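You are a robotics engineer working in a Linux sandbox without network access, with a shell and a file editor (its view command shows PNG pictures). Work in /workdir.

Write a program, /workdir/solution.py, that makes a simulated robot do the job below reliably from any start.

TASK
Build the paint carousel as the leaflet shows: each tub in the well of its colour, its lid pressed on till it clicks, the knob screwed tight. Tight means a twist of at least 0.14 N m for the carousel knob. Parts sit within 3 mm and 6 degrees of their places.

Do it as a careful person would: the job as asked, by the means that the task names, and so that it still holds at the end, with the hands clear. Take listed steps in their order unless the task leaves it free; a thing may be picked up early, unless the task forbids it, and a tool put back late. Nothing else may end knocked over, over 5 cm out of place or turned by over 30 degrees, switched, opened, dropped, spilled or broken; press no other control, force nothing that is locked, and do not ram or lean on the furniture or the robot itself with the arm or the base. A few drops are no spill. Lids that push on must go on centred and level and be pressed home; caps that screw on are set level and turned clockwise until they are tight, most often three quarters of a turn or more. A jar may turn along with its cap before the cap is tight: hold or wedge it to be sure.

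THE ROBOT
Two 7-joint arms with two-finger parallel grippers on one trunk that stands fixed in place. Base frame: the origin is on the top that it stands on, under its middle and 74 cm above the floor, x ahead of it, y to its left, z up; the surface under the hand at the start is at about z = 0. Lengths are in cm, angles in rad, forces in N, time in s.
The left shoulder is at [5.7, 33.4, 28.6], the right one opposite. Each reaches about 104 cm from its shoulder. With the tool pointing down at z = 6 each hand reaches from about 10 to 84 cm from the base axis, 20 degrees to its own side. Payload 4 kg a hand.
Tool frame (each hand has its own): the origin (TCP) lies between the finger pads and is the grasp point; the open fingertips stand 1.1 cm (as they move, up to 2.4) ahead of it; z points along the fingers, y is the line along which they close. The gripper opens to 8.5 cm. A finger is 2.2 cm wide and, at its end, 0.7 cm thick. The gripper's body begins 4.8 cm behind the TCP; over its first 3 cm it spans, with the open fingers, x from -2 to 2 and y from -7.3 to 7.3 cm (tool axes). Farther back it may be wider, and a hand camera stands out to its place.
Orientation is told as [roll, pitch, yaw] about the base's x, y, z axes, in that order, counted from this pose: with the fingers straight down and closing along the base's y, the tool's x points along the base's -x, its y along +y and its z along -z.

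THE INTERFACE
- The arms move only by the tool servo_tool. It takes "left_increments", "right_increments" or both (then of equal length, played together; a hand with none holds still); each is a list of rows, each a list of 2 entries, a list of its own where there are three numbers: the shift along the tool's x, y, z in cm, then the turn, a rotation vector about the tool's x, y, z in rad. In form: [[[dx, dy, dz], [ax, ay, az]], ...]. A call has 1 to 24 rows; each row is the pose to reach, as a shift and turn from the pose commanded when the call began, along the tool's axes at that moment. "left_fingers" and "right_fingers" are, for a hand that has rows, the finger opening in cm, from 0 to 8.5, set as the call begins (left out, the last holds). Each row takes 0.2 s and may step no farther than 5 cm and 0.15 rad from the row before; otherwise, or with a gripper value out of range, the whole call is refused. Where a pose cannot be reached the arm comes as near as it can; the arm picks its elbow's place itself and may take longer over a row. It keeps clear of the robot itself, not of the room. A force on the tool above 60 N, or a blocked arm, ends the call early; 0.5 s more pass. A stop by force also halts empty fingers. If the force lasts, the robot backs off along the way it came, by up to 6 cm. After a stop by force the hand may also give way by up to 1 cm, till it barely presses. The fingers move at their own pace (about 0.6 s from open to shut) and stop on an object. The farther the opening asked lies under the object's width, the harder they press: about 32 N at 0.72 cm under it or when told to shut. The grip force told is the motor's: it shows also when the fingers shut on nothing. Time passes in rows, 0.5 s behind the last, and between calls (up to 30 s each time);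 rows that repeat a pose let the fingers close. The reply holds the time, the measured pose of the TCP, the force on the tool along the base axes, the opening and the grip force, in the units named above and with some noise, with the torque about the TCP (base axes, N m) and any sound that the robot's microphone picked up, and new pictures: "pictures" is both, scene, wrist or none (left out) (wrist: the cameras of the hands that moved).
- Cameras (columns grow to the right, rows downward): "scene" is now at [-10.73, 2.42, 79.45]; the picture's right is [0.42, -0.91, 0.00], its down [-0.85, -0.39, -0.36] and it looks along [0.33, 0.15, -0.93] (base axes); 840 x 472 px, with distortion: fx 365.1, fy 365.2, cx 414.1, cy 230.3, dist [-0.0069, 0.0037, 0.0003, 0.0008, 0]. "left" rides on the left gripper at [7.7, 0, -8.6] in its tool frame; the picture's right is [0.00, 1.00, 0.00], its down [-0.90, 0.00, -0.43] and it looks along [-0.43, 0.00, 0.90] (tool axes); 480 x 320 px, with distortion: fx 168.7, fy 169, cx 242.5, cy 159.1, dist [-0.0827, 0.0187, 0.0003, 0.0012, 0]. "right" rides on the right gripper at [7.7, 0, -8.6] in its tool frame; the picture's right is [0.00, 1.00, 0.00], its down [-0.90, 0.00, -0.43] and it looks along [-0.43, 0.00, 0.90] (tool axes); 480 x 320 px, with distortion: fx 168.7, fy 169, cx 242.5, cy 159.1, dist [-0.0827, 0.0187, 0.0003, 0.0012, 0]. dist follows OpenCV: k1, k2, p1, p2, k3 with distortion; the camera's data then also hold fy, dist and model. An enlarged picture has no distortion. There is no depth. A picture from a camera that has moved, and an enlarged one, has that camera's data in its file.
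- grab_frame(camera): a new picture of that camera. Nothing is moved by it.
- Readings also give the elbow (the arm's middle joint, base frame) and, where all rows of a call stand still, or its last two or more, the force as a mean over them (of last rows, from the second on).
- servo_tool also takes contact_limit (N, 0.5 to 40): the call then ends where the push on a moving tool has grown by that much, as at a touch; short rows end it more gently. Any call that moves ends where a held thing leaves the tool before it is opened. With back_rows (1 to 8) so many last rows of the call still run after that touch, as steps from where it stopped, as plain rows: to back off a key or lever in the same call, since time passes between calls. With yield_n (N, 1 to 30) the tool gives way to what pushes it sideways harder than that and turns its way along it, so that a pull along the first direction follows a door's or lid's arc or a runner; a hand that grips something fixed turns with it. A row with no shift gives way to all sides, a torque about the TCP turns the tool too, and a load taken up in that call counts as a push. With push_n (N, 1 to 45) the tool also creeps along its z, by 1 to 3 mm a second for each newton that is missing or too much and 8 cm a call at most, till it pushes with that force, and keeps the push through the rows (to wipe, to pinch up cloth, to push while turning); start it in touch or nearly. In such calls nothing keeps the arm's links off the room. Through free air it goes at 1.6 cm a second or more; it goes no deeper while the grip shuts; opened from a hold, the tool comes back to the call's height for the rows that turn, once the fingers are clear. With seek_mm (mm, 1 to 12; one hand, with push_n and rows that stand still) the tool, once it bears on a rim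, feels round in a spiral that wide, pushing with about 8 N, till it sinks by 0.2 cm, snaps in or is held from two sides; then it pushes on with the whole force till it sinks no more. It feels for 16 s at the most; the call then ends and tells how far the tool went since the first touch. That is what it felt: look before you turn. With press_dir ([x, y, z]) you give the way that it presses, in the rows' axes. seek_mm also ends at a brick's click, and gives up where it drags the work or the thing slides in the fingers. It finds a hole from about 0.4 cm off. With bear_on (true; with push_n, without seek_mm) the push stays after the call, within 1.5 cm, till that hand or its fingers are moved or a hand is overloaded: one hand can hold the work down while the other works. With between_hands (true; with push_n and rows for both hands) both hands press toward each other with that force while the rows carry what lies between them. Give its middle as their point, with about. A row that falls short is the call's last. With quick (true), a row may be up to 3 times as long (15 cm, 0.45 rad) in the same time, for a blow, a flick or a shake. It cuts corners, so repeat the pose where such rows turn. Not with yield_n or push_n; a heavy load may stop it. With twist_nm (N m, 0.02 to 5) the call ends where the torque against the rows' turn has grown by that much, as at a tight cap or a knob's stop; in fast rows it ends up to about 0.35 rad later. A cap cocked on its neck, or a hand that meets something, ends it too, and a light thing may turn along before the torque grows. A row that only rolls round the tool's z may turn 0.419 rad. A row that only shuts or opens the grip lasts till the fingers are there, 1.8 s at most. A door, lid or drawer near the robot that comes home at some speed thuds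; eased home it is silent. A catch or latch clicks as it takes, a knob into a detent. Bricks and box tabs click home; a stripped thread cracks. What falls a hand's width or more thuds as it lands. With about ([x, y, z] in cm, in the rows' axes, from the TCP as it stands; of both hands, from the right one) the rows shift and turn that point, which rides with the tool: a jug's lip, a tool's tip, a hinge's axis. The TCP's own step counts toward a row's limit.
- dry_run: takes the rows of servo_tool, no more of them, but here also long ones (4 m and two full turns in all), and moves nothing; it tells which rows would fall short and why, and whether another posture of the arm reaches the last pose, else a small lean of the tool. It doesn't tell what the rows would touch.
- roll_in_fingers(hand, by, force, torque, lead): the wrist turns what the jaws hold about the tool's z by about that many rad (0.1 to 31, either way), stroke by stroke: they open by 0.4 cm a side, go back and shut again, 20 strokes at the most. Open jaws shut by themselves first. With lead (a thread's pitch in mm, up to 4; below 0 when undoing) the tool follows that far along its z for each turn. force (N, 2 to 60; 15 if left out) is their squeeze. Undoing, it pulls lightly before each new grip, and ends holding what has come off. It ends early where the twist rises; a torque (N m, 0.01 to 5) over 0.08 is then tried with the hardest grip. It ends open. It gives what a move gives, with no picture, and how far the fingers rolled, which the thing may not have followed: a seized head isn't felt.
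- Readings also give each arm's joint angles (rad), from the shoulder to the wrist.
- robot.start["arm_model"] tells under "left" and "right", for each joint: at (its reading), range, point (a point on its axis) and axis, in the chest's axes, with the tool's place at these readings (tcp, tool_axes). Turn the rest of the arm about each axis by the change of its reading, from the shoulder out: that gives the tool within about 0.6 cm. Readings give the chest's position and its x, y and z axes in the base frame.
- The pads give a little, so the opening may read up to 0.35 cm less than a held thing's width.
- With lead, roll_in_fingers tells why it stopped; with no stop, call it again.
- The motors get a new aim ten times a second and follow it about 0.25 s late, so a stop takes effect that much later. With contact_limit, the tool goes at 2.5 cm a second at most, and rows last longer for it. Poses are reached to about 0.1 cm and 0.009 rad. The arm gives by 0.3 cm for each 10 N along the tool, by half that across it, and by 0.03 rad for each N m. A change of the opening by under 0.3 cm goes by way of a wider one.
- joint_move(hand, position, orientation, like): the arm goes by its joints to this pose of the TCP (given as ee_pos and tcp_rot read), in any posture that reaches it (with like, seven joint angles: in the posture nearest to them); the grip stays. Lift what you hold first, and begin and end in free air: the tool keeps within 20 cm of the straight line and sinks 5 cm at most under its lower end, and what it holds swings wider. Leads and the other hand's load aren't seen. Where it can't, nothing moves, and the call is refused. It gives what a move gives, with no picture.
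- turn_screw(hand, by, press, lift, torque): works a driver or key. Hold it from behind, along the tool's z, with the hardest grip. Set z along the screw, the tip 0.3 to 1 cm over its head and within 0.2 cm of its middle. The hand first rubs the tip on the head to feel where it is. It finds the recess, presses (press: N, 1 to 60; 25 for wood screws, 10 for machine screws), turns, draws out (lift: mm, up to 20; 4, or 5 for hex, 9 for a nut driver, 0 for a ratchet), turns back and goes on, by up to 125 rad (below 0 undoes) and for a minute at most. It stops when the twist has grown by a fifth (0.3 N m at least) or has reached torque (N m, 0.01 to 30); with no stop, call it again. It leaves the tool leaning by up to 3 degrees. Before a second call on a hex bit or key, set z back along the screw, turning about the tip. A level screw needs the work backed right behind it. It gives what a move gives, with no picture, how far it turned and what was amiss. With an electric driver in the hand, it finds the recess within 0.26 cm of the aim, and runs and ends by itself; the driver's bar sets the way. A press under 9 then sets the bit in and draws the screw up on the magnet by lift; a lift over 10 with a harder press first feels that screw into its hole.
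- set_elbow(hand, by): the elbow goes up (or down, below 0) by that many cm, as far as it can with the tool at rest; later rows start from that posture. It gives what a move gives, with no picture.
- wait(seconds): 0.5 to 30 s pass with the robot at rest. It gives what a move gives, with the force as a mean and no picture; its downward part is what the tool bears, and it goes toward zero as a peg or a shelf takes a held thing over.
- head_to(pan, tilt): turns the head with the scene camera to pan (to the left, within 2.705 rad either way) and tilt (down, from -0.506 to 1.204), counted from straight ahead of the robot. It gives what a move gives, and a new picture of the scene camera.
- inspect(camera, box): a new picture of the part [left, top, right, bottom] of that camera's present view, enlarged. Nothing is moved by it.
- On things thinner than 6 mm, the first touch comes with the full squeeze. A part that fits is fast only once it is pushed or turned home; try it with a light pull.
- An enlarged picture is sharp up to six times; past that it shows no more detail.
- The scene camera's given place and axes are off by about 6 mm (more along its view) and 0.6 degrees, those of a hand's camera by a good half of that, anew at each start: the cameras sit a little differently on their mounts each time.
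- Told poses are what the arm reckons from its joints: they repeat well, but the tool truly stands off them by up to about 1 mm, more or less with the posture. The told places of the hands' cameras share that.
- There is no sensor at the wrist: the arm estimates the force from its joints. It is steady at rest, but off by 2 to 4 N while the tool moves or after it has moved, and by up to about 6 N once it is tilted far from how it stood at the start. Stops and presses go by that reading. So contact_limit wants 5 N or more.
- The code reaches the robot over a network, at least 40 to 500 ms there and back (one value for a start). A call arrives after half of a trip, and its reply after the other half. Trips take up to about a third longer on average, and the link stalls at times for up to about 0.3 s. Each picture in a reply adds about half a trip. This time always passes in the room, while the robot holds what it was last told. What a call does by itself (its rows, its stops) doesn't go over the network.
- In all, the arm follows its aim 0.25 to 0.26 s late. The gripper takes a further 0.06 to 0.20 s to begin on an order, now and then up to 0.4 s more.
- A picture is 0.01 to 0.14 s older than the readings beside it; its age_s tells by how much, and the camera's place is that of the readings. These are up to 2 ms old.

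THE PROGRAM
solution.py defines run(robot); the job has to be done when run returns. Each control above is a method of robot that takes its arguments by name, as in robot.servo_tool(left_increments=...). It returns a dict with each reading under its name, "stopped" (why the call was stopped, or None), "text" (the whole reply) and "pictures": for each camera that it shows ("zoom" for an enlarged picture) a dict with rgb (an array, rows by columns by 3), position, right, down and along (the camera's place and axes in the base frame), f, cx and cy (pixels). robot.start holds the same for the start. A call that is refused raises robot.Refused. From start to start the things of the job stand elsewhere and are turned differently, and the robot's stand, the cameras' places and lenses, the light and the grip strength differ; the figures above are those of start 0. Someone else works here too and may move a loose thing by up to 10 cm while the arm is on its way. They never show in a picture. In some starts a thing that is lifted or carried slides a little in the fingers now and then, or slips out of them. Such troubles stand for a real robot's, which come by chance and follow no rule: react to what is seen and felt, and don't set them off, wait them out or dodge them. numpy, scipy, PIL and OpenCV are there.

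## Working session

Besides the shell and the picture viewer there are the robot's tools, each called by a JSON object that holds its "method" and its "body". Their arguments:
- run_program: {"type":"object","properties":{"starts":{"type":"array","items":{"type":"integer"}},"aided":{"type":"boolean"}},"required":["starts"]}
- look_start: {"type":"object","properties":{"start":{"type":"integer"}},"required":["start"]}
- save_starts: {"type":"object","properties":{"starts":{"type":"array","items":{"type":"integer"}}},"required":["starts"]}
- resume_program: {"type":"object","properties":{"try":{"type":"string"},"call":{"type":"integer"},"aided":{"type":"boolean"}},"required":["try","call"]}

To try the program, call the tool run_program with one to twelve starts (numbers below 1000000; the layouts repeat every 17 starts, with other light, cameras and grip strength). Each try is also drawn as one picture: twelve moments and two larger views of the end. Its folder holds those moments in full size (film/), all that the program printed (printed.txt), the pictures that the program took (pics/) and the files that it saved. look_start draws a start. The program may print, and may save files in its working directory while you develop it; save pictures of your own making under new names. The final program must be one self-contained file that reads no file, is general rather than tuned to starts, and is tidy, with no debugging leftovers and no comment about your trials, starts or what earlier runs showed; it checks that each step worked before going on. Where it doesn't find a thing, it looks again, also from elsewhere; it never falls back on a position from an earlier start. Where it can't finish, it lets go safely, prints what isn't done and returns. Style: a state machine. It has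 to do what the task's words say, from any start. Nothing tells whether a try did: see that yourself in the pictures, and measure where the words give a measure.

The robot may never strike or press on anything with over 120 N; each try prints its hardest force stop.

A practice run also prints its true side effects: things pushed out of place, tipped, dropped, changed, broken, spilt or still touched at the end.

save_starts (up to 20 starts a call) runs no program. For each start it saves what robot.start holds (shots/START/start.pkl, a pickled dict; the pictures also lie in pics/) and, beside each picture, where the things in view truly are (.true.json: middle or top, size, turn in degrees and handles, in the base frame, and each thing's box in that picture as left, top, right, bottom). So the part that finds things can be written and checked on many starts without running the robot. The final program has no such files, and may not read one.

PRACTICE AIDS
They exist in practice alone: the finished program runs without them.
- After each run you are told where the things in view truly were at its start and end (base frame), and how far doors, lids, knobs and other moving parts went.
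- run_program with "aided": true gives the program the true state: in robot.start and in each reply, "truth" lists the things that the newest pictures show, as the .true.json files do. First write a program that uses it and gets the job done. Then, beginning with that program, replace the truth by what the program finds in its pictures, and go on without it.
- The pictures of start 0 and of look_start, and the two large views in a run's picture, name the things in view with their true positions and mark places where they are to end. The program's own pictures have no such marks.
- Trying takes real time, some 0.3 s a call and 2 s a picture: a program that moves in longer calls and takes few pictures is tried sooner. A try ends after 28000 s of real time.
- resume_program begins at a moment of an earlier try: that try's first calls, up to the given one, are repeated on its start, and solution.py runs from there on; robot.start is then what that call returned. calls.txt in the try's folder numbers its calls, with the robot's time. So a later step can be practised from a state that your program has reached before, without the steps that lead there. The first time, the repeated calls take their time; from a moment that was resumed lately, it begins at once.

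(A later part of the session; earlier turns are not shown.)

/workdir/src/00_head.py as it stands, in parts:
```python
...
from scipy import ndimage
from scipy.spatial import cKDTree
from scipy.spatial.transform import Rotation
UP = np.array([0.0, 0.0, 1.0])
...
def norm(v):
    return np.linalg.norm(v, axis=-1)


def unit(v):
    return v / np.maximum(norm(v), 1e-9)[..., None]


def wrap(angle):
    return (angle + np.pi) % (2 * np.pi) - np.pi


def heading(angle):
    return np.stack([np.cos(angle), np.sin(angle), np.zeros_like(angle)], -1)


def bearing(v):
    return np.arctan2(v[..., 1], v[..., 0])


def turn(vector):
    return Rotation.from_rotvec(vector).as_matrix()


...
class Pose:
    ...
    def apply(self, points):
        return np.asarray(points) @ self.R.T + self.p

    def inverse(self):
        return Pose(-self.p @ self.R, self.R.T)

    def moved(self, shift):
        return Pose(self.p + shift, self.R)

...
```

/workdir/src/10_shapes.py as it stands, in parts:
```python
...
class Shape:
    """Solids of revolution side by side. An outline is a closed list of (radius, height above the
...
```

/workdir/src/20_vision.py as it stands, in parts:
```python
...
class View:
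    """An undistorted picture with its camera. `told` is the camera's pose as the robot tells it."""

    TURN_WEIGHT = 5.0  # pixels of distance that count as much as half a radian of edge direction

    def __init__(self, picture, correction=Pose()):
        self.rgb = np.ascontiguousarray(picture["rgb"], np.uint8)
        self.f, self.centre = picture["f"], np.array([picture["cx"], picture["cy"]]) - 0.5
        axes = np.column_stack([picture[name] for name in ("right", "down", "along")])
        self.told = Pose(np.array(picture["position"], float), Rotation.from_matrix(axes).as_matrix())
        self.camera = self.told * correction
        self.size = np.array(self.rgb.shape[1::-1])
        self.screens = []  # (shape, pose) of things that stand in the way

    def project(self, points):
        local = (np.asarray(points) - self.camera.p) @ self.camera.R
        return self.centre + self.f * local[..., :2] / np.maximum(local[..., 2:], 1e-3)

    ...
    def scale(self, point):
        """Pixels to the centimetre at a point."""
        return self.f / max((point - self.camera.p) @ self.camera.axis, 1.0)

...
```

View /workdir/pics/a.png

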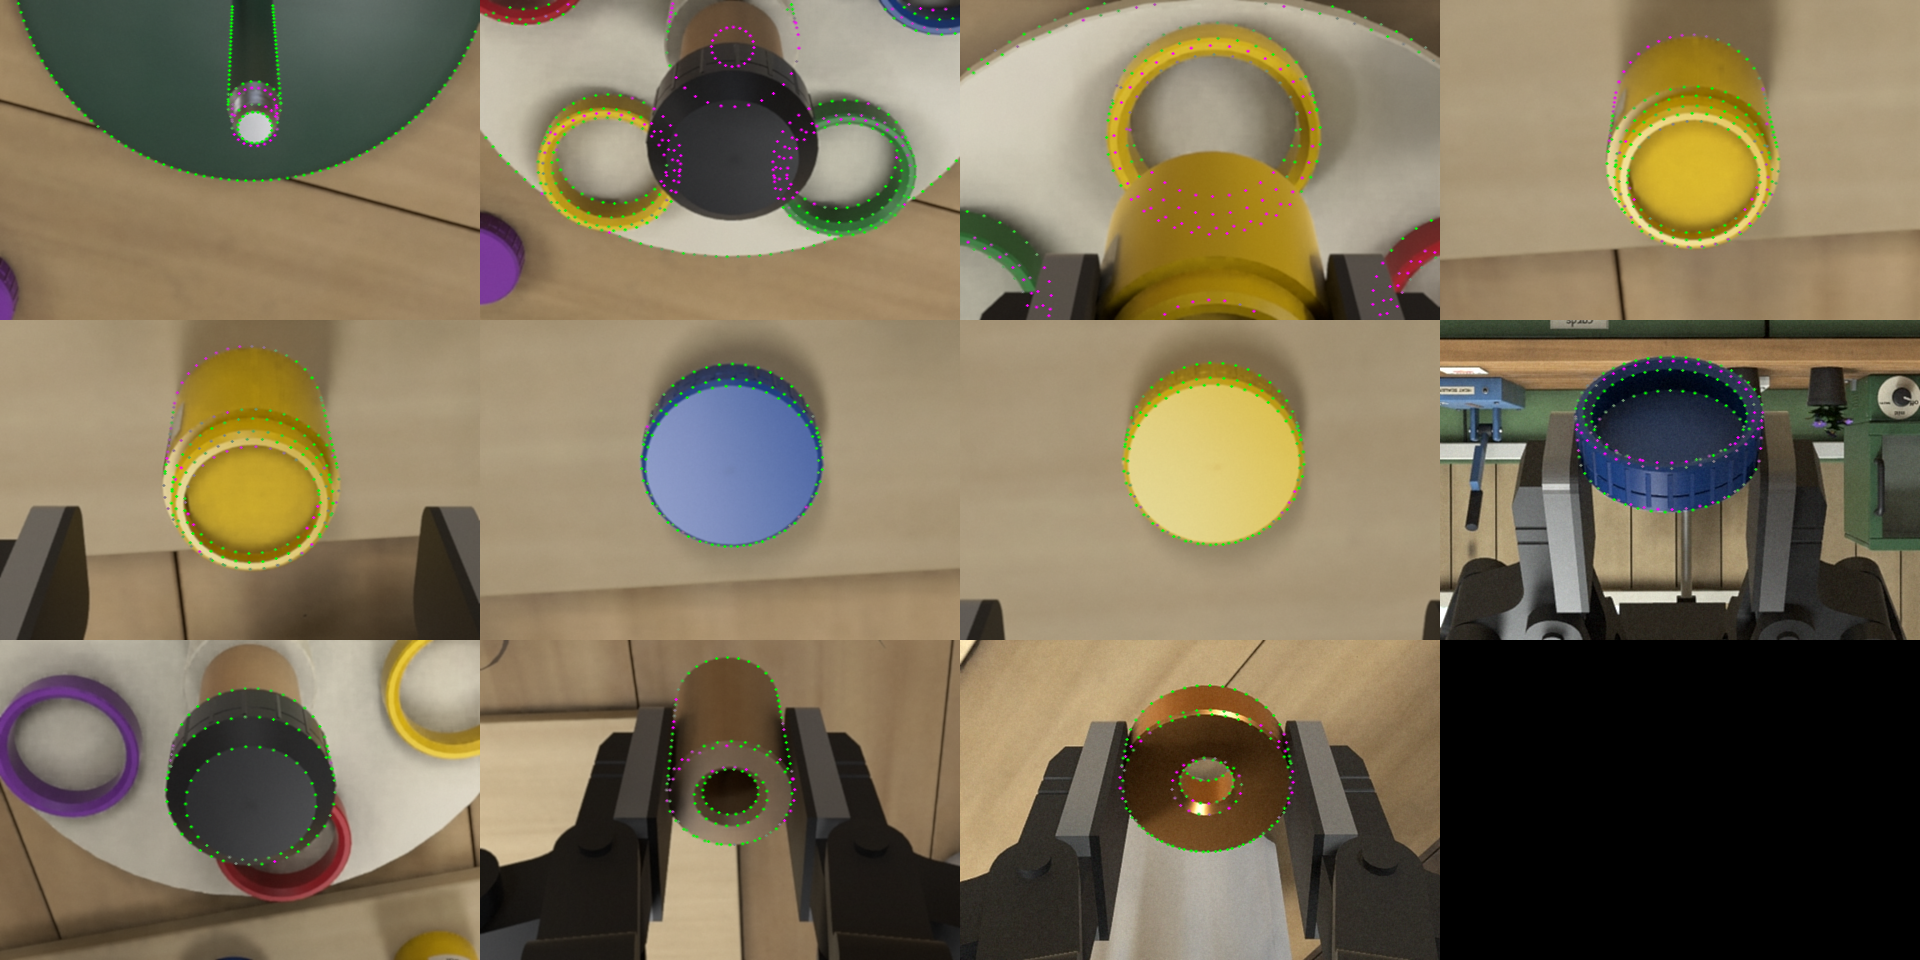

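```bash
cd /workdir; cat >> src/10_shapes.py <<'E'
def sleeve(radius, height):
    return Shape([(0.68, 0), (radius - 0.06, 0), (radius, 0.06), (radius, height - 0.06), (radius - 0.06, height),
                  (0.68, height), (0.53, height - 0.16), (0.53, 0.16)])


WELL_PLACES = 5.83 * heading(np.arange(5) * 2 * np.pi / 5)
WELL_OUTLINE = np.array([(1.68, 0), (2.04, 0), (2.04, 0.94), (1.9, 0.94), (1.68, 0.77)])
WELL_FLOOR = 0.79
WELL = Shape(WELL_OUTLINE)
FOOT = Shape([(0, 0), (6.5, 0), (6.5, 0.68), (4, 1.35), (0.49, 1.8), (0.49, 10.33), (0.39, 10.4), (0.39, 11.2),
              (0.3, 11.3), (0, 11.3)])
TURNTABLE = Shape([(0.52, 0), (8.3, 0), (8.3, WELL_FLOOR), (1.62, WELL_FLOOR), (1.62, 3.6), (0.52, 3.6)],
                  *[(WELL_OUTLINE + [0, WELL_FLOOR], place) for place in WELL_PLACES], step=0.4)
RING = sleeve(1.7, 1.1)
GRIP = sleeve(1.2, 3.6)
KNOB = Shape([(0, 1), (0.44, 1), (0.44, 0), (1.587, 0), (1.587, 1.375), (1.197, 1.8), (0, 1.8)])
TUB = Shape([(0, 0), (1.45, 0), (1.6, 0.15), (1.6, 3.17), (1.43, 3.2), (1.43, 3.68), (1.345, 3.8), (1.2, 3.8),
             (1.2, 3.52), (0, 3.52)])
LID = Shape([(0, 0.62), (1.45, 0.62), (1.45, 0.12), (1.59, 0), (1.737, 0), (1.737, 0.96), (1.65, 1.1), (0, 1.1)])


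E
python3 - <<'E'
s=open('src/20_vision.py').read()
a=s.index('    def __init__(self, picture'); b=s.index('    def project')
s=s[:a]+'''    def __init__(self, rgb, f, centre, camera):
        self.rgb, self.f, self.centre, self.camera = np.ascontiguousarray(rgb, np.uint8), f, centre, camera
        self.size = np.array(self.rgb.shape[1::-1])
        self.screens = []  # (shape, pose) of things that stand in the way

    def around(self, point, radius):
        """The part of the picture round a point."""
        middle, half = self.project(point), 1.15 * radius * self.scale(point) + 8
        u0, v0 = np.clip(middle - half, 0, self.size - 16).astype(int)
        u1, v1 = np.clip(middle + half, 16, self.size).astype(int)
        part = View(self.rgb[v0:v1, u0:u1], self.f, self.centre - [u0, v0], self.camera)
        part.screens = self.screens
        return part

'''+s[b:]
s=s.replace(" `told` is the camera's pose as the robot tells it.","")
open('src/20_vision.py','w').write(s)
E
cat > src/40_robot.py <<'E'
# ---------------------------------------------------------------- the robot

class Trouble(Exception):
    """A step did not go as planned."""


class Link:
    """Calls the robot, and keeps its newest readings and the sounds it has heard."""

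    def __init__(self, robot):
        self.robot, self.readings, self.sounds = robot, dict(robot.start), []

    def call(self, control, **arguments):
        try:
            reply = getattr(self.robot, control)(**arguments)
        except self.robot.Refused as refusal:
            raise Trouble(f"{control} was refused: {refusal}") from None
        self.readings.update(reply)
        if "heard" in reply:
            self.sounds.append(str(reply["heard"]))
        return reply


class Camera:
    """Takes enlarged pictures. `error` leads from the camera's told pose to its true one."""

    def __init__(self, link, name):
        self.link, self.name, self.error = link, name, Pose()
        self.lens = link.call("grab_frame", camera=name)["pictures"][name]
        self.size = np.array(self.lens["rgb"].shape[1::-1])

    @staticmethod
    def told(picture):
        axes = np.column_stack([picture[name] for name in ("right", "down", "along")])
        return Pose(np.array(picture["position"], float), Rotation.from_matrix(axes).as_matrix())

    def pixel(self, local):
        """Where points of the camera's frame show in its whole picture."""
        flat = local[..., :2] / np.maximum(local[..., 2:], 1.0)
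        square = np.minimum((flat**2).sum(-1, keepdims=True), 3.0)
        k1, k2 = self.lens.get("dist", (0, 0))[:2]
        return [self.lens["cx"], self.lens["cy"]] + self.lens["f"] * flat * (1 + k1 * square + k2 * square**2)

    def enlarge(self, middle, times):
        half = self.size / (2 * np.clip(times, 1, 6))
        middle = np.clip(middle, half, self.size - half)
        box = np.rint(np.r_[middle - half, middle + half]).astype(int).tolist()
        picture = self.link.call("inspect", camera=self.name, box=box)["pictures"]["zoom"]
        centre = np.array([picture["cx"], picture["cy"]]) - 0.5
        return View(picture["rgb"], picture["f"], centre, self.told(picture) * self.error)

    def panorama(self, low, high, times):
        """One large picture of the box from `low` to `high`, put together from enlarged ones."""
        low, high, tile = np.maximum(low, 0), np.minimum(high, self.size), self.size / times
        counts = np.ceil((high - low) / (0.96 * tile)).astype(int)
        middles = itertools.product(*map(np.linspace, low + tile / 2, high - tile / 2, counts))
        tiles = [self.enlarge(np.array(middle), times) for middle in middles]
        f = self.lens["f"] * times
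        centre = np.max([view.centre * f / view.f for view in tiles], 0)
        size = (centre + np.max([(view.size - view.centre) * f / view.f for view in tiles], 0)).astype(int)
        total = np.zeros((*size[::-1], 4), np.float32)
        for view in tiles:
            k = f / view.f
            fade = np.outer(*(np.minimum(np.bartlett(n + 2)[1:-1], 0.1) for n in view.size[::-1]))[..., None]
            layers = (np.dstack([view.rgb, np.ones_like(fade)]) * fade).astype(np.float32)
            total += cv2.warpAffine(layers, np.column_stack([k * np.eye(2), centre - k * view.centre]), tuple(size))
        return View(total[..., :3] / np.maximum(total[..., 3:], 1e-9), f, centre, tiles[0].camera)


DOWN = np.diag([-1.0, 1.0, -1.0])  # the tool's axes at roll, pitch and yaw 0
PAD_HALF = 1.1
PALM = 4.8
WRIST = 30.95
WRIST_REACH = (26.0, 72.3)


def attitude(angles):
    return Rotation.from_euler("xyz", angles).as_matrix() @ DOWN


def angles_of(pose):
    return Rotation.from_matrix(pose.R @ DOWN).as_euler("xyz")


def fingertip(opening):
    """How far the fingertips stand ahead of the tool's origin."""
    return 2.45 - 5.7 + np.sqrt(5.7**2 - (opening / 2 - 0.55)**2)


def hand_balls(opening, closed=None):
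    """The hand as balls (x, y, z, radius) in its own frame, with fingers that may move to `closed`."""
    balls = [(0, 0, -PALM - 2.3, 2.3), (0, 0, -11.5, 4.6), (0, 0, -16, 5.5), (0, 0, -22, 5.5), (0, 0, -29, 5.5),
             (8.0, 0, -9.8, 2.9), (5.5, 0, -13, 2.5)]
    for width, side in itertools.product({opening, opening if closed is None else closed}, (-1, 1)):
        tip, pad = fingertip(width), width / 2
        balls += [(x, side * (pad + 0.37), tip - 0.4, 0.42) for x in (-0.72, 0, 0.72)]
        balls += [(x, side * (pad + 0.75), tip - back, 0.78) for x in (-0.4, 0.4) for back in (1.3, 2.4, 3.5)]
        balls += [(0, side * (pad + 1.6), tip - 5.3, 1.7), (0, side * (width / 4 + 3.1), -PALM - 1.6, 2.2)]
    return np.array(balls, float)


def carried(balls, pose):
    return np.column_stack([pose.apply(balls[:, :3]), balls[:, 3]])


def clearance(balls, columns):
    """The least gap between balls and upright columns (x, y, radius, top)."""
    beside = cdist(balls[:, :2], columns[:, :2]) - columns[:, 2]
    above = balls[:, 2:3] - columns[:, 3]
    gaps = np.hypot(np.maximum(beside, 0), np.maximum(above, 0)) + np.minimum(np.maximum(beside, above), 0)
    return (gaps - balls[:, 3:]).min(initial=50.0)


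def lift_over(balls, columns, margin):
    """How far balls have to rise to pass over the columns."""
    near = cdist(balls[:, :2], columns[:, :2]) < columns[:, 2] + balls[:, 3:] + margin
    return (columns[:, 3] + margin + balls[:, 3:] - balls[:, 2:3])[near].max(initial=0.0)


def line(a, b, step=4.0, swing_step=0.13):
    """Poses from a (left out) straight to b."""
    spin = Rotation.from_matrix(b.R @ a.R.T).as_rotvec()
    count = int(np.ceil(max(norm(b.p - a.p) / step, norm(spin) / swing_step, 1)))
    return [Pose(a.p + t * (b.p - a.p), turn(t * spin) @ a.R) for t in np.arange(1, count + 1) / count]


class Arm:
    def __init__(self, link, name):
        self.link, self.name = link, name
        model = link.readings["arm_model"][name]
        points = np.array(model["point"] + [model["tcp"]]) + link.readings["chest position"]
        self.root, self.bones, self.axes = points[0], np.diff(points, axis=0), unit(np.array(model["axis"]))
        self.zero, self.limits, self.tool_axes = np.array(model["at"]), np.array(model["range"]), model["tool_axes"]
        self.shoulder = np.r_[points[0, :2], points[1, 2]]
        aside = 0.96 * np.sign(self.shoulder[1])
        self.rest = Pose(self.shoulder + 30 * heading(aside) + 12 * UP, attitude([0, 0, aside + np.pi]))
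        self.rest_joints = [aside * self.axes[0, 2], 0, 0, 1.55, 0, 1.6, 0]
        self.camera = Camera(link, name)
        self.mount = self.pose.inverse() * Camera.told(self.camera.lens)
        self.gripping = None  # the width of what the fingers hold

    def reading(self, name):
        return np.array(self.link.readings[f"{self.name}_{name}"], float)

    @property
    def pose(self):
        return Pose(self.reading("ee_pos"), attitude(self.reading("tcp_rot")))

    @property
    def resting(self):
        return norm(self.pose.p - self.rest.p) < 2

    # ---- looking

    def look(self, point, radius):
        """A picture that spans `radius` round a point."""
        local = (self.pose * self.mount * self.camera.error).inverse().apply(point)
        times = self.camera.size[1] * max(local[2], 1.0) / (2 * radius * self.camera.lens["f"])
        return self.camera.enlarge(self.camera.pixel(local), times)

    def tool_in(self, view):
        """Where the tool stood when a picture was taken."""
        return view.camera * (self.mount * self.camera.error).inverse()

    # ---- planning

    def strain(self, pose):
        """How far a pose puts the wrist outside its reach; below zero inside it."""
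        distance = norm(pose.p - WRIST * pose.axis - self.shoulder)
        return max(WRIST_REACH[0] - distance, distance - WRIST_REACH[1])

    def skeleton(self, joints):
        """The joints' places (the tool's last) and axes, and the tool's axes."""
        turns = turn(self.axes * (joints - self.zero)[:, None])
        frame, points, axes = np.eye(3), [self.root], []
        for axis, rotation, bone in zip(self.axes, turns, self.bones):
            axes.append(frame @ axis)
            frame = frame @ rotation
            points.append(points[-1] + frame @ bone)
        return np.array(points), np.array(axes), frame @ np.transpose(self.tool_axes)

    def can_follow(self, path, columns):
        """Whether the servo, which moves the joints as little as it can, gets along a path in the clear."""
        joints = self.reading("joint angles")
        low, high = np.minimum(self.limits[:, 0] + 0.04, joints - 0.02), np.maximum(self.limits[:, 1] - 0.04, joints + 0.02)
        for pose in path:
            for _ in range(3):
                points, axes, frame = self.skeleton(joints)
                miss = np.r_[(pose.p - points[7]) / 100, np.cross(frame.T, pose.R.T).sum(0) / 2]
                slopes = np.hstack([np.cross(axes, points[7] - points[:7]) / 100, axes])
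                joints = joints + slopes @ np.linalg.solve(slopes.T @ slopes + 1e-5 * np.eye(6), miss)
            forearm = np.column_stack([np.linspace(points[3], points[5], 6), np.full(6, 6.0)])
            if norm(miss) > 0.005 or (joints < low).any() or (joints > high).any() \
                    or forearm[:, 2].min() < 12 or clearance(forearm, columns) < 0.5:
                return False
        return True

    def route(self, goal, balls, columns, long_way):
        """Poses from here to the goal, round the shoulder and over all that stands between."""
        start, first = self.pose, angles_of(self.pose)
        change = wrap(angles_of(goal) - first)
        change[2] -= long_way * np.copysign(2 * np.pi, change[2])
        ends = np.array([start.p, goal.p]) - self.shoulder
        sweep = wrap(bearing(ends[1]) - bearing(ends[0]))
        t = np.linspace(0, 1, 2 + int(max(norm(goal.p - start.p) / 3, norm(change) / 0.125)))
        chord = ends[0] + t[:, None] * (ends[1] - ends[0])
        radius = np.maximum(norm(chord[:, :2]), min(30, *norm(ends[:, :2])))
        places = self.shoulder + radius[:, None] * heading(bearing(ends[0]) + t * sweep) + chord * UP
        poses = [Pose(p, R) for p, R in zip(places, attitude(first + t[:, None] * change))]
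        lifts = np.array([lift_over(carried(balls, pose), columns, 1.6) for pose in poses])
        floor = ndimage.maximum_filter1d(np.where(lifts > 0, places[:, 2] + lifts, 0), 3)
        floor = np.maximum(floor, places[:, 2])
        arch = np.minimum(np.maximum.accumulate(floor), np.maximum.accumulate(floor[::-1])[::-1])
        corners = [start] + [pose.moved((z - pose.p[2]) * UP) for pose, z in zip(poses, arch)] + [goal]
        return [pose for a, b in zip(corners, corners[1:]) if norm(a.p - b.p) + abs(a.R - b.R).max() > 1e-6
                for pose in line(a, b, 4.5, 0.14)] or [goal]

    def plan(self, goals, balls, columns):
        """A route to the first goal after which the others can be reached in straight lines, or None."""
        onward = [pose for a, b in zip(goals, goals[1:]) for pose in line(a, b)]
        for long_way in (False, True):
            route = self.route(goals[0], balls, columns, long_way)
            if self.can_follow(route + onward, columns):
                return route
        return None

    def admits(self, path):
        """Whether the robot's own check, which knows its body, passes a path."""
        picks = np.unique(np.linspace(0, len(path) - 1, 24).round().astype(int))
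        reply = self.link.call("dry_run", **{f"{self.name}_increments": self.rows([path[k] for k in picks])})
        return "fall short" not in reply["text"]

    # ---- moving

    def rows(self, path):
        back = self.pose.inverse()
        return [[(back * pose).p.tolist(), Rotation.from_matrix((back * pose).R).as_rotvec().tolist()] for pose in path]

    def servo(self, path, fingers=None, **options):
        """Follows a path. Gives False where a limit set in `options` ended it early."""
        if fingers is not None:
            options[f"{self.name}_fingers"] = float(fingers)
        path = list(path)
        while path:
            path = line(self.pose, path[0], 4.9, 0.148) + path[1:]
            stopped = self.link.call("servo_tool", **{f"{self.name}_increments": self.rows(path[:24])}, **options)["stopped"]
            path = path[24:]
            if self.gripping and ("left the tool" in (stopped or "") or self.reading("opening") < self.gripping - 0.6):
                self.gripping = None
                raise Trouble("it left the fingers")
            if stopped and "asked" not in stopped:
                raise Trouble(stopped)
            if stopped:
                return False
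        return True

    def move(self, goal, step=3.0, **options):
        return self.servo(line(self.pose, goal, step), **options)

    def travel(self, route, fingers=None):
        self.servo(route, fingers)
        if norm(self.pose.p - route[-1].p) > 0.4:
            self.move(route[-1])
        if norm(self.pose.p - route[-1].p) > 0.6 or abs(self.pose.R - route[-1].R).max() > 0.05:
            raise Trouble(f"the {self.name} arm fell short")

    def set_fingers(self, opening):
        self.gripping = None
        self.servo([self.pose] * 2, opening)

    def grip(self, width):
        self.set_fingers(width - 1.0)
        if abs(self.reading("opening") - width + 0.1) < 0.4:
            self.gripping = width
        return self.gripping is not None

    def swing_to_rest(self):
        self.link.call("joint_move", hand=self.name, position=self.rest.p.tolist(),
                       orientation=angles_of(self.rest).tolist(), like=[float(q) for q in self.rest_joints])


E
sed -i 's/^from scipy.spatial import cKDTree/from scipy.spatial import cKDTree\nfrom scipy.spatial.distance import cdist/' src/00_head.py
cat src/00_head.py src/10_shapes.py src/20_vision.py src/40_robot.py > solution.py; cat >> solution.py <<'E'
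import pickle,time
def keep(tag,v,**k):
    pickle.dump(dict(jpg=cv2.imencode('.png',v.rgb)[1],f=v.f,centre=v.centre,p=v.camera.p,R=v.camera.R,**k),open(tag+'.pkl','wb'))
def run(robot):
    t0=time.time()
    T={t['name']:np.array(t['centre']) for t in robot.start['truth']}
    link=Link(robot); arms=[Arm(link,n) for n in ('left','right')]
    for a in arms:
        a.move(a.pose.moved((40-a.pose.p[2])*UP)); a.swing_to_rest()
    link.call('head_to',pan=0,tilt=1.08)
    cam=Camera(link,'scene')
    px=cam.pixel(Camera.told(cam.lens).inverse().apply([[0,-65,0],[0,65,0],[98,0,0]]))
    keep('survey',cam.panorama(px.min(0),px.max(0),3.0))
    F=T['carousel foot']*[1,1,0]
    cols=np.array([[0,0,200,27.]]); none=np.zeros((0,4))
    for a in arms:
        az=bearing(F-a.shoulder); d=norm((F-a.shoulder)[:2]); S=F+np.clip(np.clip(d,32,58)-d,-6,6)*heading(az)
        yaw=np.pi/2 if a.name=='right' else 0
        if F[0]<50: yaw=np.pi/2*(1 if a.name=='left' else -1)
        else: yaw=np.pi/2
        top=Pose(S+31*UP,attitude([0,0,yaw]))
        route=a.plan([top],hand_balls(8.5),cols)
        if not route: print('no route',a.name); continue
        a.travel(route)
        for i,(dx,dy,z,dyaw,lean) in enumerate([(0,0,31,0,0),(0,0,20,0,0),(0,0,15,0,0),(-6,0,15,0,0),(0,0,15,-.9,0),(0,0,15,.6 if a.name=='left' else .9,0),(0,0,15,0,.35),(0,0,15,0,-.35)]):
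            if a.name=='right' and dyaw==-.9: dyaw=-.6
            g=Pose(S+z*UP+top.R@[dx,dy,0],attitude([0,lean,yaw+dyaw]))
            if not a.can_follow(line(a.pose,g),none): print('skip',a.name,i); continue
            a.move(g); keep(f'cal_{a.name}{i}',a.look(F+3*UP,10))
        a.move(top); a.move(top.moved(4*UP)); a.swing_to_rest()
    a=arms[0]
    g=Pose(np.array([33,45,31.]),attitude([0,0,2.5])); a.travel(a.plan([g],hand_balls(8.5),none))
    keep('sweep',a.camera.panorama([20,0],[460,200],2.4))
    print(time.time()-t0)
E
```

```text
(no output)
```

{"method": "run_program", "body": {"starts": [17,19,21,24,25,27], "aided": true}}

```text
start 17: the program ran to its end; ended at 83 s after 60 calls; force stops 0; side effects: none; picture: runs/011_start17/film.png
truly, at the start (base frame, cm): carousel foot middle [34.0, 20.0, 5.5], turned -90.0 degrees; bearing ring middle [21.6, 31.9, 1.2], turned 152.0 degrees; carousel turntable middle [35.7, 42.5, 2.7], turned -90.0 degrees; red paint tub middle [27.6, -10.0, 2.8], turned 98.0 degrees; yellow paint tub middle [28.2, -0.5, 2.8], turned 116.0 degrees; green paint tub middle [18.8, 14.0, 1.9], turned 149.0 degrees; blue paint tub middle [15.9, -6.9, 1.9], turned 156.0 degrees; purple paint tub middle [13.6, 21.6, 1.9], turned 163.0 degrees; carrying grip middle [43.4, 26.9, 1.8], turned 179.0 degrees; red tub lid middle [21.6, 4.9, 1.5], turned -91.0 degrees; yellow tub lid middle [52.9, -14.3, 0.6], turned -160.0 degrees; green tub lid middle [11.0, 2.1, 0.6], turned -14.0 degrees; blue tub lid middle [48.8, -6.7, 0.6], turned -114.0 degrees; purple tub lid middle [40.1, 9.6, 0.6], turned -84.0 degrees; carousel knob middle [21.5, 60.4, 0.9], turned -110.0 degrees; carousel leaflet middle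 [56.5, 20.0, 13.3], turned -90.0 degrees
truly, at the end (base frame, cm): carousel foot middle [34.0, 20.0, 5.5], turned -90.0 degrees; bearing ring middle [21.6, 31.9, 1.2], turned 152.0 degrees; carousel turntable middle [35.7, 42.5, 2.7], turned -90.0 degrees; red paint tub middle [27.6, -10.0, 2.8], turned 98.0 degrees; yellow paint tub middle [28.2, -0.5, 2.8], turned 116.0 degrees; green paint tub middle [18.8, 14.0, 1.9], turned 149.0 degrees; blue paint tub middle [15.9, -6.9, 1.9], turned 156.0 degrees; purple paint tub middle [13.6, 21.6, 1.9], turned 163.0 degrees; carrying grip middle [43.4, 26.9, 1.8], turned 179.0 degrees; red tub lid middle [21.6, 4.9, 1.5], turned -91.0 degrees; yellow tub lid middle [52.9, -14.3, 0.6], turned -160.0 degrees; green tub lid middle [11.0, 2.1, 0.6], turned -14.0 degrees; blue tub lid middle [48.8, -6.7, 0.6], turned -114.0 degrees; purple tub lid middle [40.1, 9.6, 0.6], turned -84.0 degrees; carousel knob middle [21.5, 60.4, 0.9], turned -110.0 degrees; carousel part board middle [31.5, 42.5, 0.5], turned -90.0 degrees
85.2211184501648

start 19: the program ran to its end; ended at 105 s after 65 calls; force stops 0; side effects: none; picture: runs/011_start19/film.png
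truly, at the start (base frame, cm): carousel foot middle [28.9, 13.5, 5.5], turned -92.0 degrees; bearing ring middle [23.1, 50.8, 1.2], turned 11.0 degrees; carousel turntable middle [40.8, 40.4, 2.7], turned -89.0 degrees; red paint tub middle [25.0, -12.7, 2.8], turned 63.0 degrees; yellow paint tub middle [31.8, -1.1, 2.8], turned -131.0 degrees; green paint tub middle [44.2, -13.0, 2.8], turned 4.0 degrees; blue paint tub middle [12.1, -14.5, 1.9], turned 95.0 degrees; purple paint tub middle [37.4, -7.9, 2.8], turned 170.0 degrees; carrying grip middle [24.9, 23.4, 1.8], turned 92.0 degrees; red tub lid middle [20.5, -21.1, 0.6], turned -135.0 degrees; yellow tub lid middle [48.5, 10.8, 0.6], turned -179.0 degrees; green tub lid middle [46.9, -18.5, 1.1], turned -64.0 degrees; blue tub lid middle [8.7, -1.5, 0.6], turned 124.0 degrees; purple tub lid middle [40.9, 14.2, 0.6], turned -74.0 degrees; carousel knob middle [20.0, 1.6, 0.9], turned 149.0 degrees; yellow painting shirt middle [38.9, -33.0, 3.3], its own corners (two of the hem, then the upper outer ends) [[30.5, -33.9, 0.2], [37.5, -32.6, 0.1], [43.4, -42.7, 0.1], [32.9, -25.6, 0.1]], the middle of its top edge [47.6, -35.6, 0.2], 21% lying open
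truly, at the end (base frame, cm): carousel foot middle [28.9, 13.5, 5.5], turned -92.0 degrees; bearing ring middle [23.1, 50.8, 1.2], turned 11.0 degrees; carousel turntable middle [40.8, 40.4, 2.7], turned -89.0 degrees; red paint tub middle [25.0, -12.7, 2.8], turned 63.0 degrees; yellow paint tub middle [31.8, -1.1, 2.8], turned -131.0 degrees; green paint tub middle [44.2, -13.0, 2.8], turned 4.0 degrees; blue paint tub middle [12.1, -14.5, 1.9], turned 95.0 degrees; purple paint tub middle [37.4, -7.9, 2.8], turned 170.0 degrees; carrying grip middle [24.9, 23.4, 1.8], turned 92.0 degrees; red tub lid middle [20.5, -21.1, 0.6], turned -135.0 degrees; yellow tub lid middle [48.5, 10.8, 0.6], turned -179.0 degrees; green tub lid middle [46.9, -18.5, 1.1], turned -64.0 degrees; blue tub lid middle [8.7, -1.5, 0.6], turned 124.0 degrees; purple tub lid middle [40.9, 14.2, 0.6], turned -74.0 degrees; carousel knob middle [20.0, 1.6, 0.9], turned 149.0 degrees; carousel part board middle [36.6, 40.4, 0.5], turned -89.0 degrees
100.65472292900085

start 21: the program ran to its end; ended at 85 s after 62 calls; force stops 0; side effects: none; picture: runs/011_start21/film.png
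truly, at the start (base frame, cm): carousel foot middle [40.8, 22.4, 5.5], turned -85.0 degrees; bearing ring middle [26.0, 51.9, 1.5], turned -32.0 degrees; carousel turntable middle [40.7, 42.5, 2.7], turned -90.0 degrees; red paint tub middle [43.3, 12.9, 1.6], turned -3.0 degrees; yellow paint tub middle [44.4, -16.4, 1.9], turned -16.0 degrees; green paint tub middle [29.9, 15.5, 1.9], turned 115.0 degrees; blue paint tub middle [46.4, -8.7, 2.8], turned -49.0 degrees; purple paint tub middle [20.7, 16.9, 1.9], turned 136.0 degrees; carrying grip middle [21.4, 24.1, 1.8], turned 108.0 degrees; red tub lid middle [16.3, -10.9, 0.6], turned -26.0 degrees; yellow tub lid middle [36.7, -15.4, 0.6], turned -113.0 degrees; green tub lid middle [16.0, -0.9, 0.6], turned -6.0 degrees; blue tub lid middle [35.1, -5.6, 1.5], turned 98.0 degrees; purple tub lid middle [44.7, 0.6, 1.5], turned 180.0 degrees; carousel knob middle [33.3, 8.7, 1.8], turned -136.0 degrees; yellow painting shirt middle [38.9, -28.0, 3.3], its own corners (two of the hem, then the upper outer ends) [[30.5, -29.0, 0.2], [37.5, -27.6, 0.1], [43.4, -37.8, 0.1], [32.9, -20.6, 0.1]], the middle of its top edge [47.6, -30.6, 0.2], 21% lying open
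truly, at the end (base frame, cm): carousel foot middle [40.8, 22.4, 5.5], turned -85.0 degrees; bearing ring middle [26.0, 51.9, 1.5], turned -32.0 degrees; carousel turntable middle [40.7, 42.5, 2.7], turned -90.0 degrees; red paint tub middle [43.3, 12.9, 1.6], turned -3.0 degrees; yellow paint tub middle [44.4, -16.4, 1.9], turned -16.0 degrees; green paint tub middle [29.9, 15.5, 1.9], turned 115.0 degrees; blue paint tub middle [46.4, -8.7, 2.8], turned -49.0 degrees; purple paint tub middle [20.7, 16.9, 1.9], turned 136.0 degrees; carrying grip middle [21.4, 24.1, 1.8], turned 108.0 degrees; red tub lid middle [16.3, -10.9, 0.6], turned -26.0 degrees; yellow tub lid middle [36.7, -15.4, 0.6], turned -113.0 degrees; green tub lid middle [16.0, -0.9, 0.6], turned -6.0 degrees; blue tub lid middle [35.1, -5.6, 1.5], turned 98.0 degrees; purple tub lid middle [44.7, 0.6, 1.5], turned 180.0 degrees; carousel knob middle [33.3, 8.7, 1.8], turned -136.0 degrees; carousel part board middle [36.5, 42.5, 0.5], turned -90.0 degrees
73.13415765762329

start 24: the program ran to its end; ended at 82 s after 65 calls; force stops 0; side effects: none; picture: runs/011_start24/film.png
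truly, at the start (base frame, cm): carousel foot middle [41.0, 15.0, 5.5], turned -87.0 degrees; bearing ring middle [15.9, 33.9, 0.6], turned 53.0 degrees; carousel turntable middle [22.1, 48.9, 2.6], turned -157.0 degrees; red paint tub middle [25.7, 16.5, 1.9], turned -105.0 degrees; yellow paint tub middle [47.0, 1.7, 2.8], turned -39.0 degrees; green paint tub middle [31.3, -0.4, 2.8], turned 25.0 degrees; blue paint tub middle [47.0, -13.7, 2.8], turned 48.0 degrees; purple paint tub middle [35.0, -11.3, 2.8], turned 162.0 degrees; carrying grip middle [18.5, 1.6, 1.8], turned -163.0 degrees; red tub lid middle [22.1, -20.4, 0.6], turned -153.0 degrees; yellow tub lid middle [27.1, 8.3, 0.6], turned 102.0 degrees; green tub lid middle [40.6, 2.3, 1.5], turned -165.0 degrees; blue tub lid middle [38.7, -5.0, 1.5], turned -51.0 degrees; purple tub lid middle [17.3, -4.7, 0.6], turned -85.0 degrees; carousel knob middle [22.3, 23.7, 0.9], turned -97.0 degrees; paint tub board middle [36.5, -7.5, 0.5], turned -90.0 degrees
truly, at the end (base frame, cm): carousel foot middle [41.0, 15.0, 5.5], turned -87.0 degrees; bearing ring middle [15.9, 33.9, 0.6], turned 53.0 degrees; carousel turntable middle [22.1, 48.9, 2.6], turned -157.0 degrees; red paint tub middle [25.7, 16.5, 1.9], turned -105.0 degrees; yellow paint tub middle [47.0, 1.7, 2.8], turned -39.0 degrees; green paint tub middle [31.3, -0.4, 2.8], turned 25.0 degrees; blue paint tub middle [47.0, -13.7, 2.8], turned 48.0 degrees; purple paint tub middle [35.0, -11.3, 2.8], turned 162.0 degrees; carrying grip middle [18.5, 1.6, 1.8], turned -163.0 degrees; red tub lid middle [22.1, -20.4, 0.6], turned -153.0 degrees; yellow tub lid middle [27.1, 8.3, 0.6], turned 102.0 degrees; green tub lid middle [40.6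, 2.3, 1.5], turned -165.0 degrees; blue tub lid middle [38.7, -5.0, 1.5], turned -51.0 degrees; purple tub lid middle [17.3, -4.7, 0.6], turned -85.0 degrees; carousel knob middle [22.3, 23.7, 0.9], turned -97.0 degrees; carousel part board middle [36.5, 37.5, 0.5], turned -90.0 degrees
73.19238042831421

start 25: the program ran to its end; ended at 76 s after 58 calls; force stops 0; side effects: none; picture: runs/011_start25/film.png
truly, at the start (base frame, cm): carousel foot middle [51.7, 4.4, 5.5], turned 0.0 degrees; bearing ring middle [21.5, -10.9, 1.5], turned -101.0 degrees; carousel turntable middle [25.2, 5.3, 2.7], turned -1.0 degrees; red paint tub middle [86.3, 8.1, 1.9], turned -49.0 degrees; yellow paint tub middle [39.6, 1.8, 1.9], turned 27.0 degrees; green paint tub middle [63.4, -1.1, 2.8], turned 50.0 degrees; blue paint tub middle [63.0, -7.3, 2.8], turned -34.0 degrees; purple paint tub middle [88.1, -13.3, 1.9], turned -95.0 degrees; carrying grip middle [47.5, -14.0, 1.8], turned -105.0 degrees; red tub lid middle [64.3, -19.0, 0.6], turned 44.0 degrees; yellow tub lid middle [46.2, -7.1, 0.6], turned -103.0 degrees; green tub lid middle [75.2, -22.6, 0.6], turned 125.0 degrees; blue tub lid middle [51.8, -9.0, 0.6], turned -87.0 degrees; purple tub lid middle [71.7, -8.9, 1.5], turned 25.0 degrees; carousel knob middle [42.7, -12.6, 0.9], turned -8.0 degrees; carousel leaflet middle [49.1, 27.3, 13.3], turned -1.0 degrees
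truly, at the end (base frame, cm): carousel foot middle [51.7, 4.4, 5.5], turned 0.0 degrees; bearing ring middle [21.5, -10.9, 1.5], turned -101.0 degrees; carousel turntable middle [25.2, 5.3, 2.7], turned -1.0 degrees; red paint tub middle [86.3, 8.1, 1.9], turned -49.0 degrees; yellow paint tub middle [39.6, 1.8, 1.9], turned 27.0 degrees; green paint tub middle [63.4, -1.1, 2.8], turned 50.0 degrees; blue paint tub middle [63.0, -7.3, 2.8], turned -34.0 degrees; purple paint tub middle [88.1, -13.3, 1.9], turned -95.0 degrees; carrying grip middle [47.5, -14.0, 1.8], turned -105.0 degrees; red tub lid middle [64.3, -19.0, 0.6], turned 44.0 degrees; yellow tub lid middle [46.2, -7.1, 0.6], turned -103.0 degrees; green tub lid middle [75.2, -22.6, 0.6], turned 125.0 degrees; blue tub lid middle [51.8, -9.0, 0.6], turned -87.0 degrees; purple tub lid middle [71.7, -8.9, 1.5], turned 25.0 degrees; carousel knob middle [42.7, -12.6, 0.9], turned -8.0 degrees; carousel leaflet middle [49.1, 27.3, 13.3], turned -1.0 degrees
skip right 4
77.99467515945435

start 27: the program ran to its end; ended at 93 s after 65 calls; force stops 0; side effects: none; picture: runs/011_start27/film.png
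truly, at the start (base frame, cm): carousel foot middle [39.0, 15.0, 5.5], turned -90.0 degrees; bearing ring middle [13.1, 44.3, 0.6], turned -166.0 degrees; carousel turntable middle [40.1, 39.9, 2.7], turned 14.0 degrees; red paint tub middle [38.6, 25.4, 1.9], turned 81.0 degrees; yellow paint tub middle [31.4, 5.0, 1.9], turned -12.0 degrees; green paint tub middle [11.3, -6.4, 1.9], turned -166.0 degrees; blue paint tub middle [16.9, -14.6, 1.9], turned -91.0 degrees; purple paint tub middle [31.1, -7.5, 2.8], turned 130.0 degrees; carrying grip middle [19.0, 15.4, 1.8], turned -122.0 degrees; red tub lid middle [25.5, 15.7, 0.6], turned 84.0 degrees; yellow tub lid middle [30.6, -16.9, 1.5], turned -69.0 degrees; green tub lid middle [31.5, 26.2, 1.0], turned -40.0 degrees; blue tub lid middle [33.2, -1.5, 1.5], turned -130.0 degrees; purple tub lid middle [19.7, 7.9, 0.6], turned -140.0 degrees; carousel knob middle [22.2, 32.8, 1.5], turned -138.0 degrees; carousel part board middle [36.5, 37.5, 0.5], turned -90.0 degrees
truly, at the end (base frame, cm): carousel foot middle [39.0, 15.0, 5.5], turned -90.0 degrees; bearing ring middle [13.1, 44.3, 0.6], turned -166.0 degrees; carousel turntable middle [40.1, 39.9, 2.7], turned 14.0 degrees; red paint tub middle [38.6, 25.4, 1.9], turned 81.0 degrees; yellow paint tub middle [31.4, 5.0, 1.9], turned -12.0 degrees; green paint tub middle [11.3, -6.4, 1.9], turned -166.0 degrees; blue paint tub middle [16.9, -14.6, 1.9], turned -91.0 degrees; purple paint tub middle [31.1, -7.5, 2.8], turned 130.0 degrees; carrying grip middle [19.0, 15.4, 1.8], turned -122.0 degrees; red tub lid middle [25.5, 15.7, 0.6], turned 84.0 degrees; yellow tub lid middle [30.6, -16.9, 1.5], turned -69.0 degrees; green tub lid middle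 [31.5, 26.2, 1.0], turned -40.0 degrees; blue tub lid middle [33.2, -1.5, 1.5], turned -130.0 degrees; purple tub lid middle [19.7, 7.9, 0.6], turned -140.0 degrees; carousel knob middle [22.2, 32.8, 1.5], turned -138.0 degrees; carousel part board middle [36.5, 37.5, 0.5], turned -90.0 degrees
91.91405487060547
```

```bash
cd /workdir; ls runs
```

```text
002_start3
003_start3
004_start3
005_start3
006_start3
007_start3
008_start3
009_start3
010_start3
011_start17
011_start19
011_start21
011_start24
011_start25
011_start27
```

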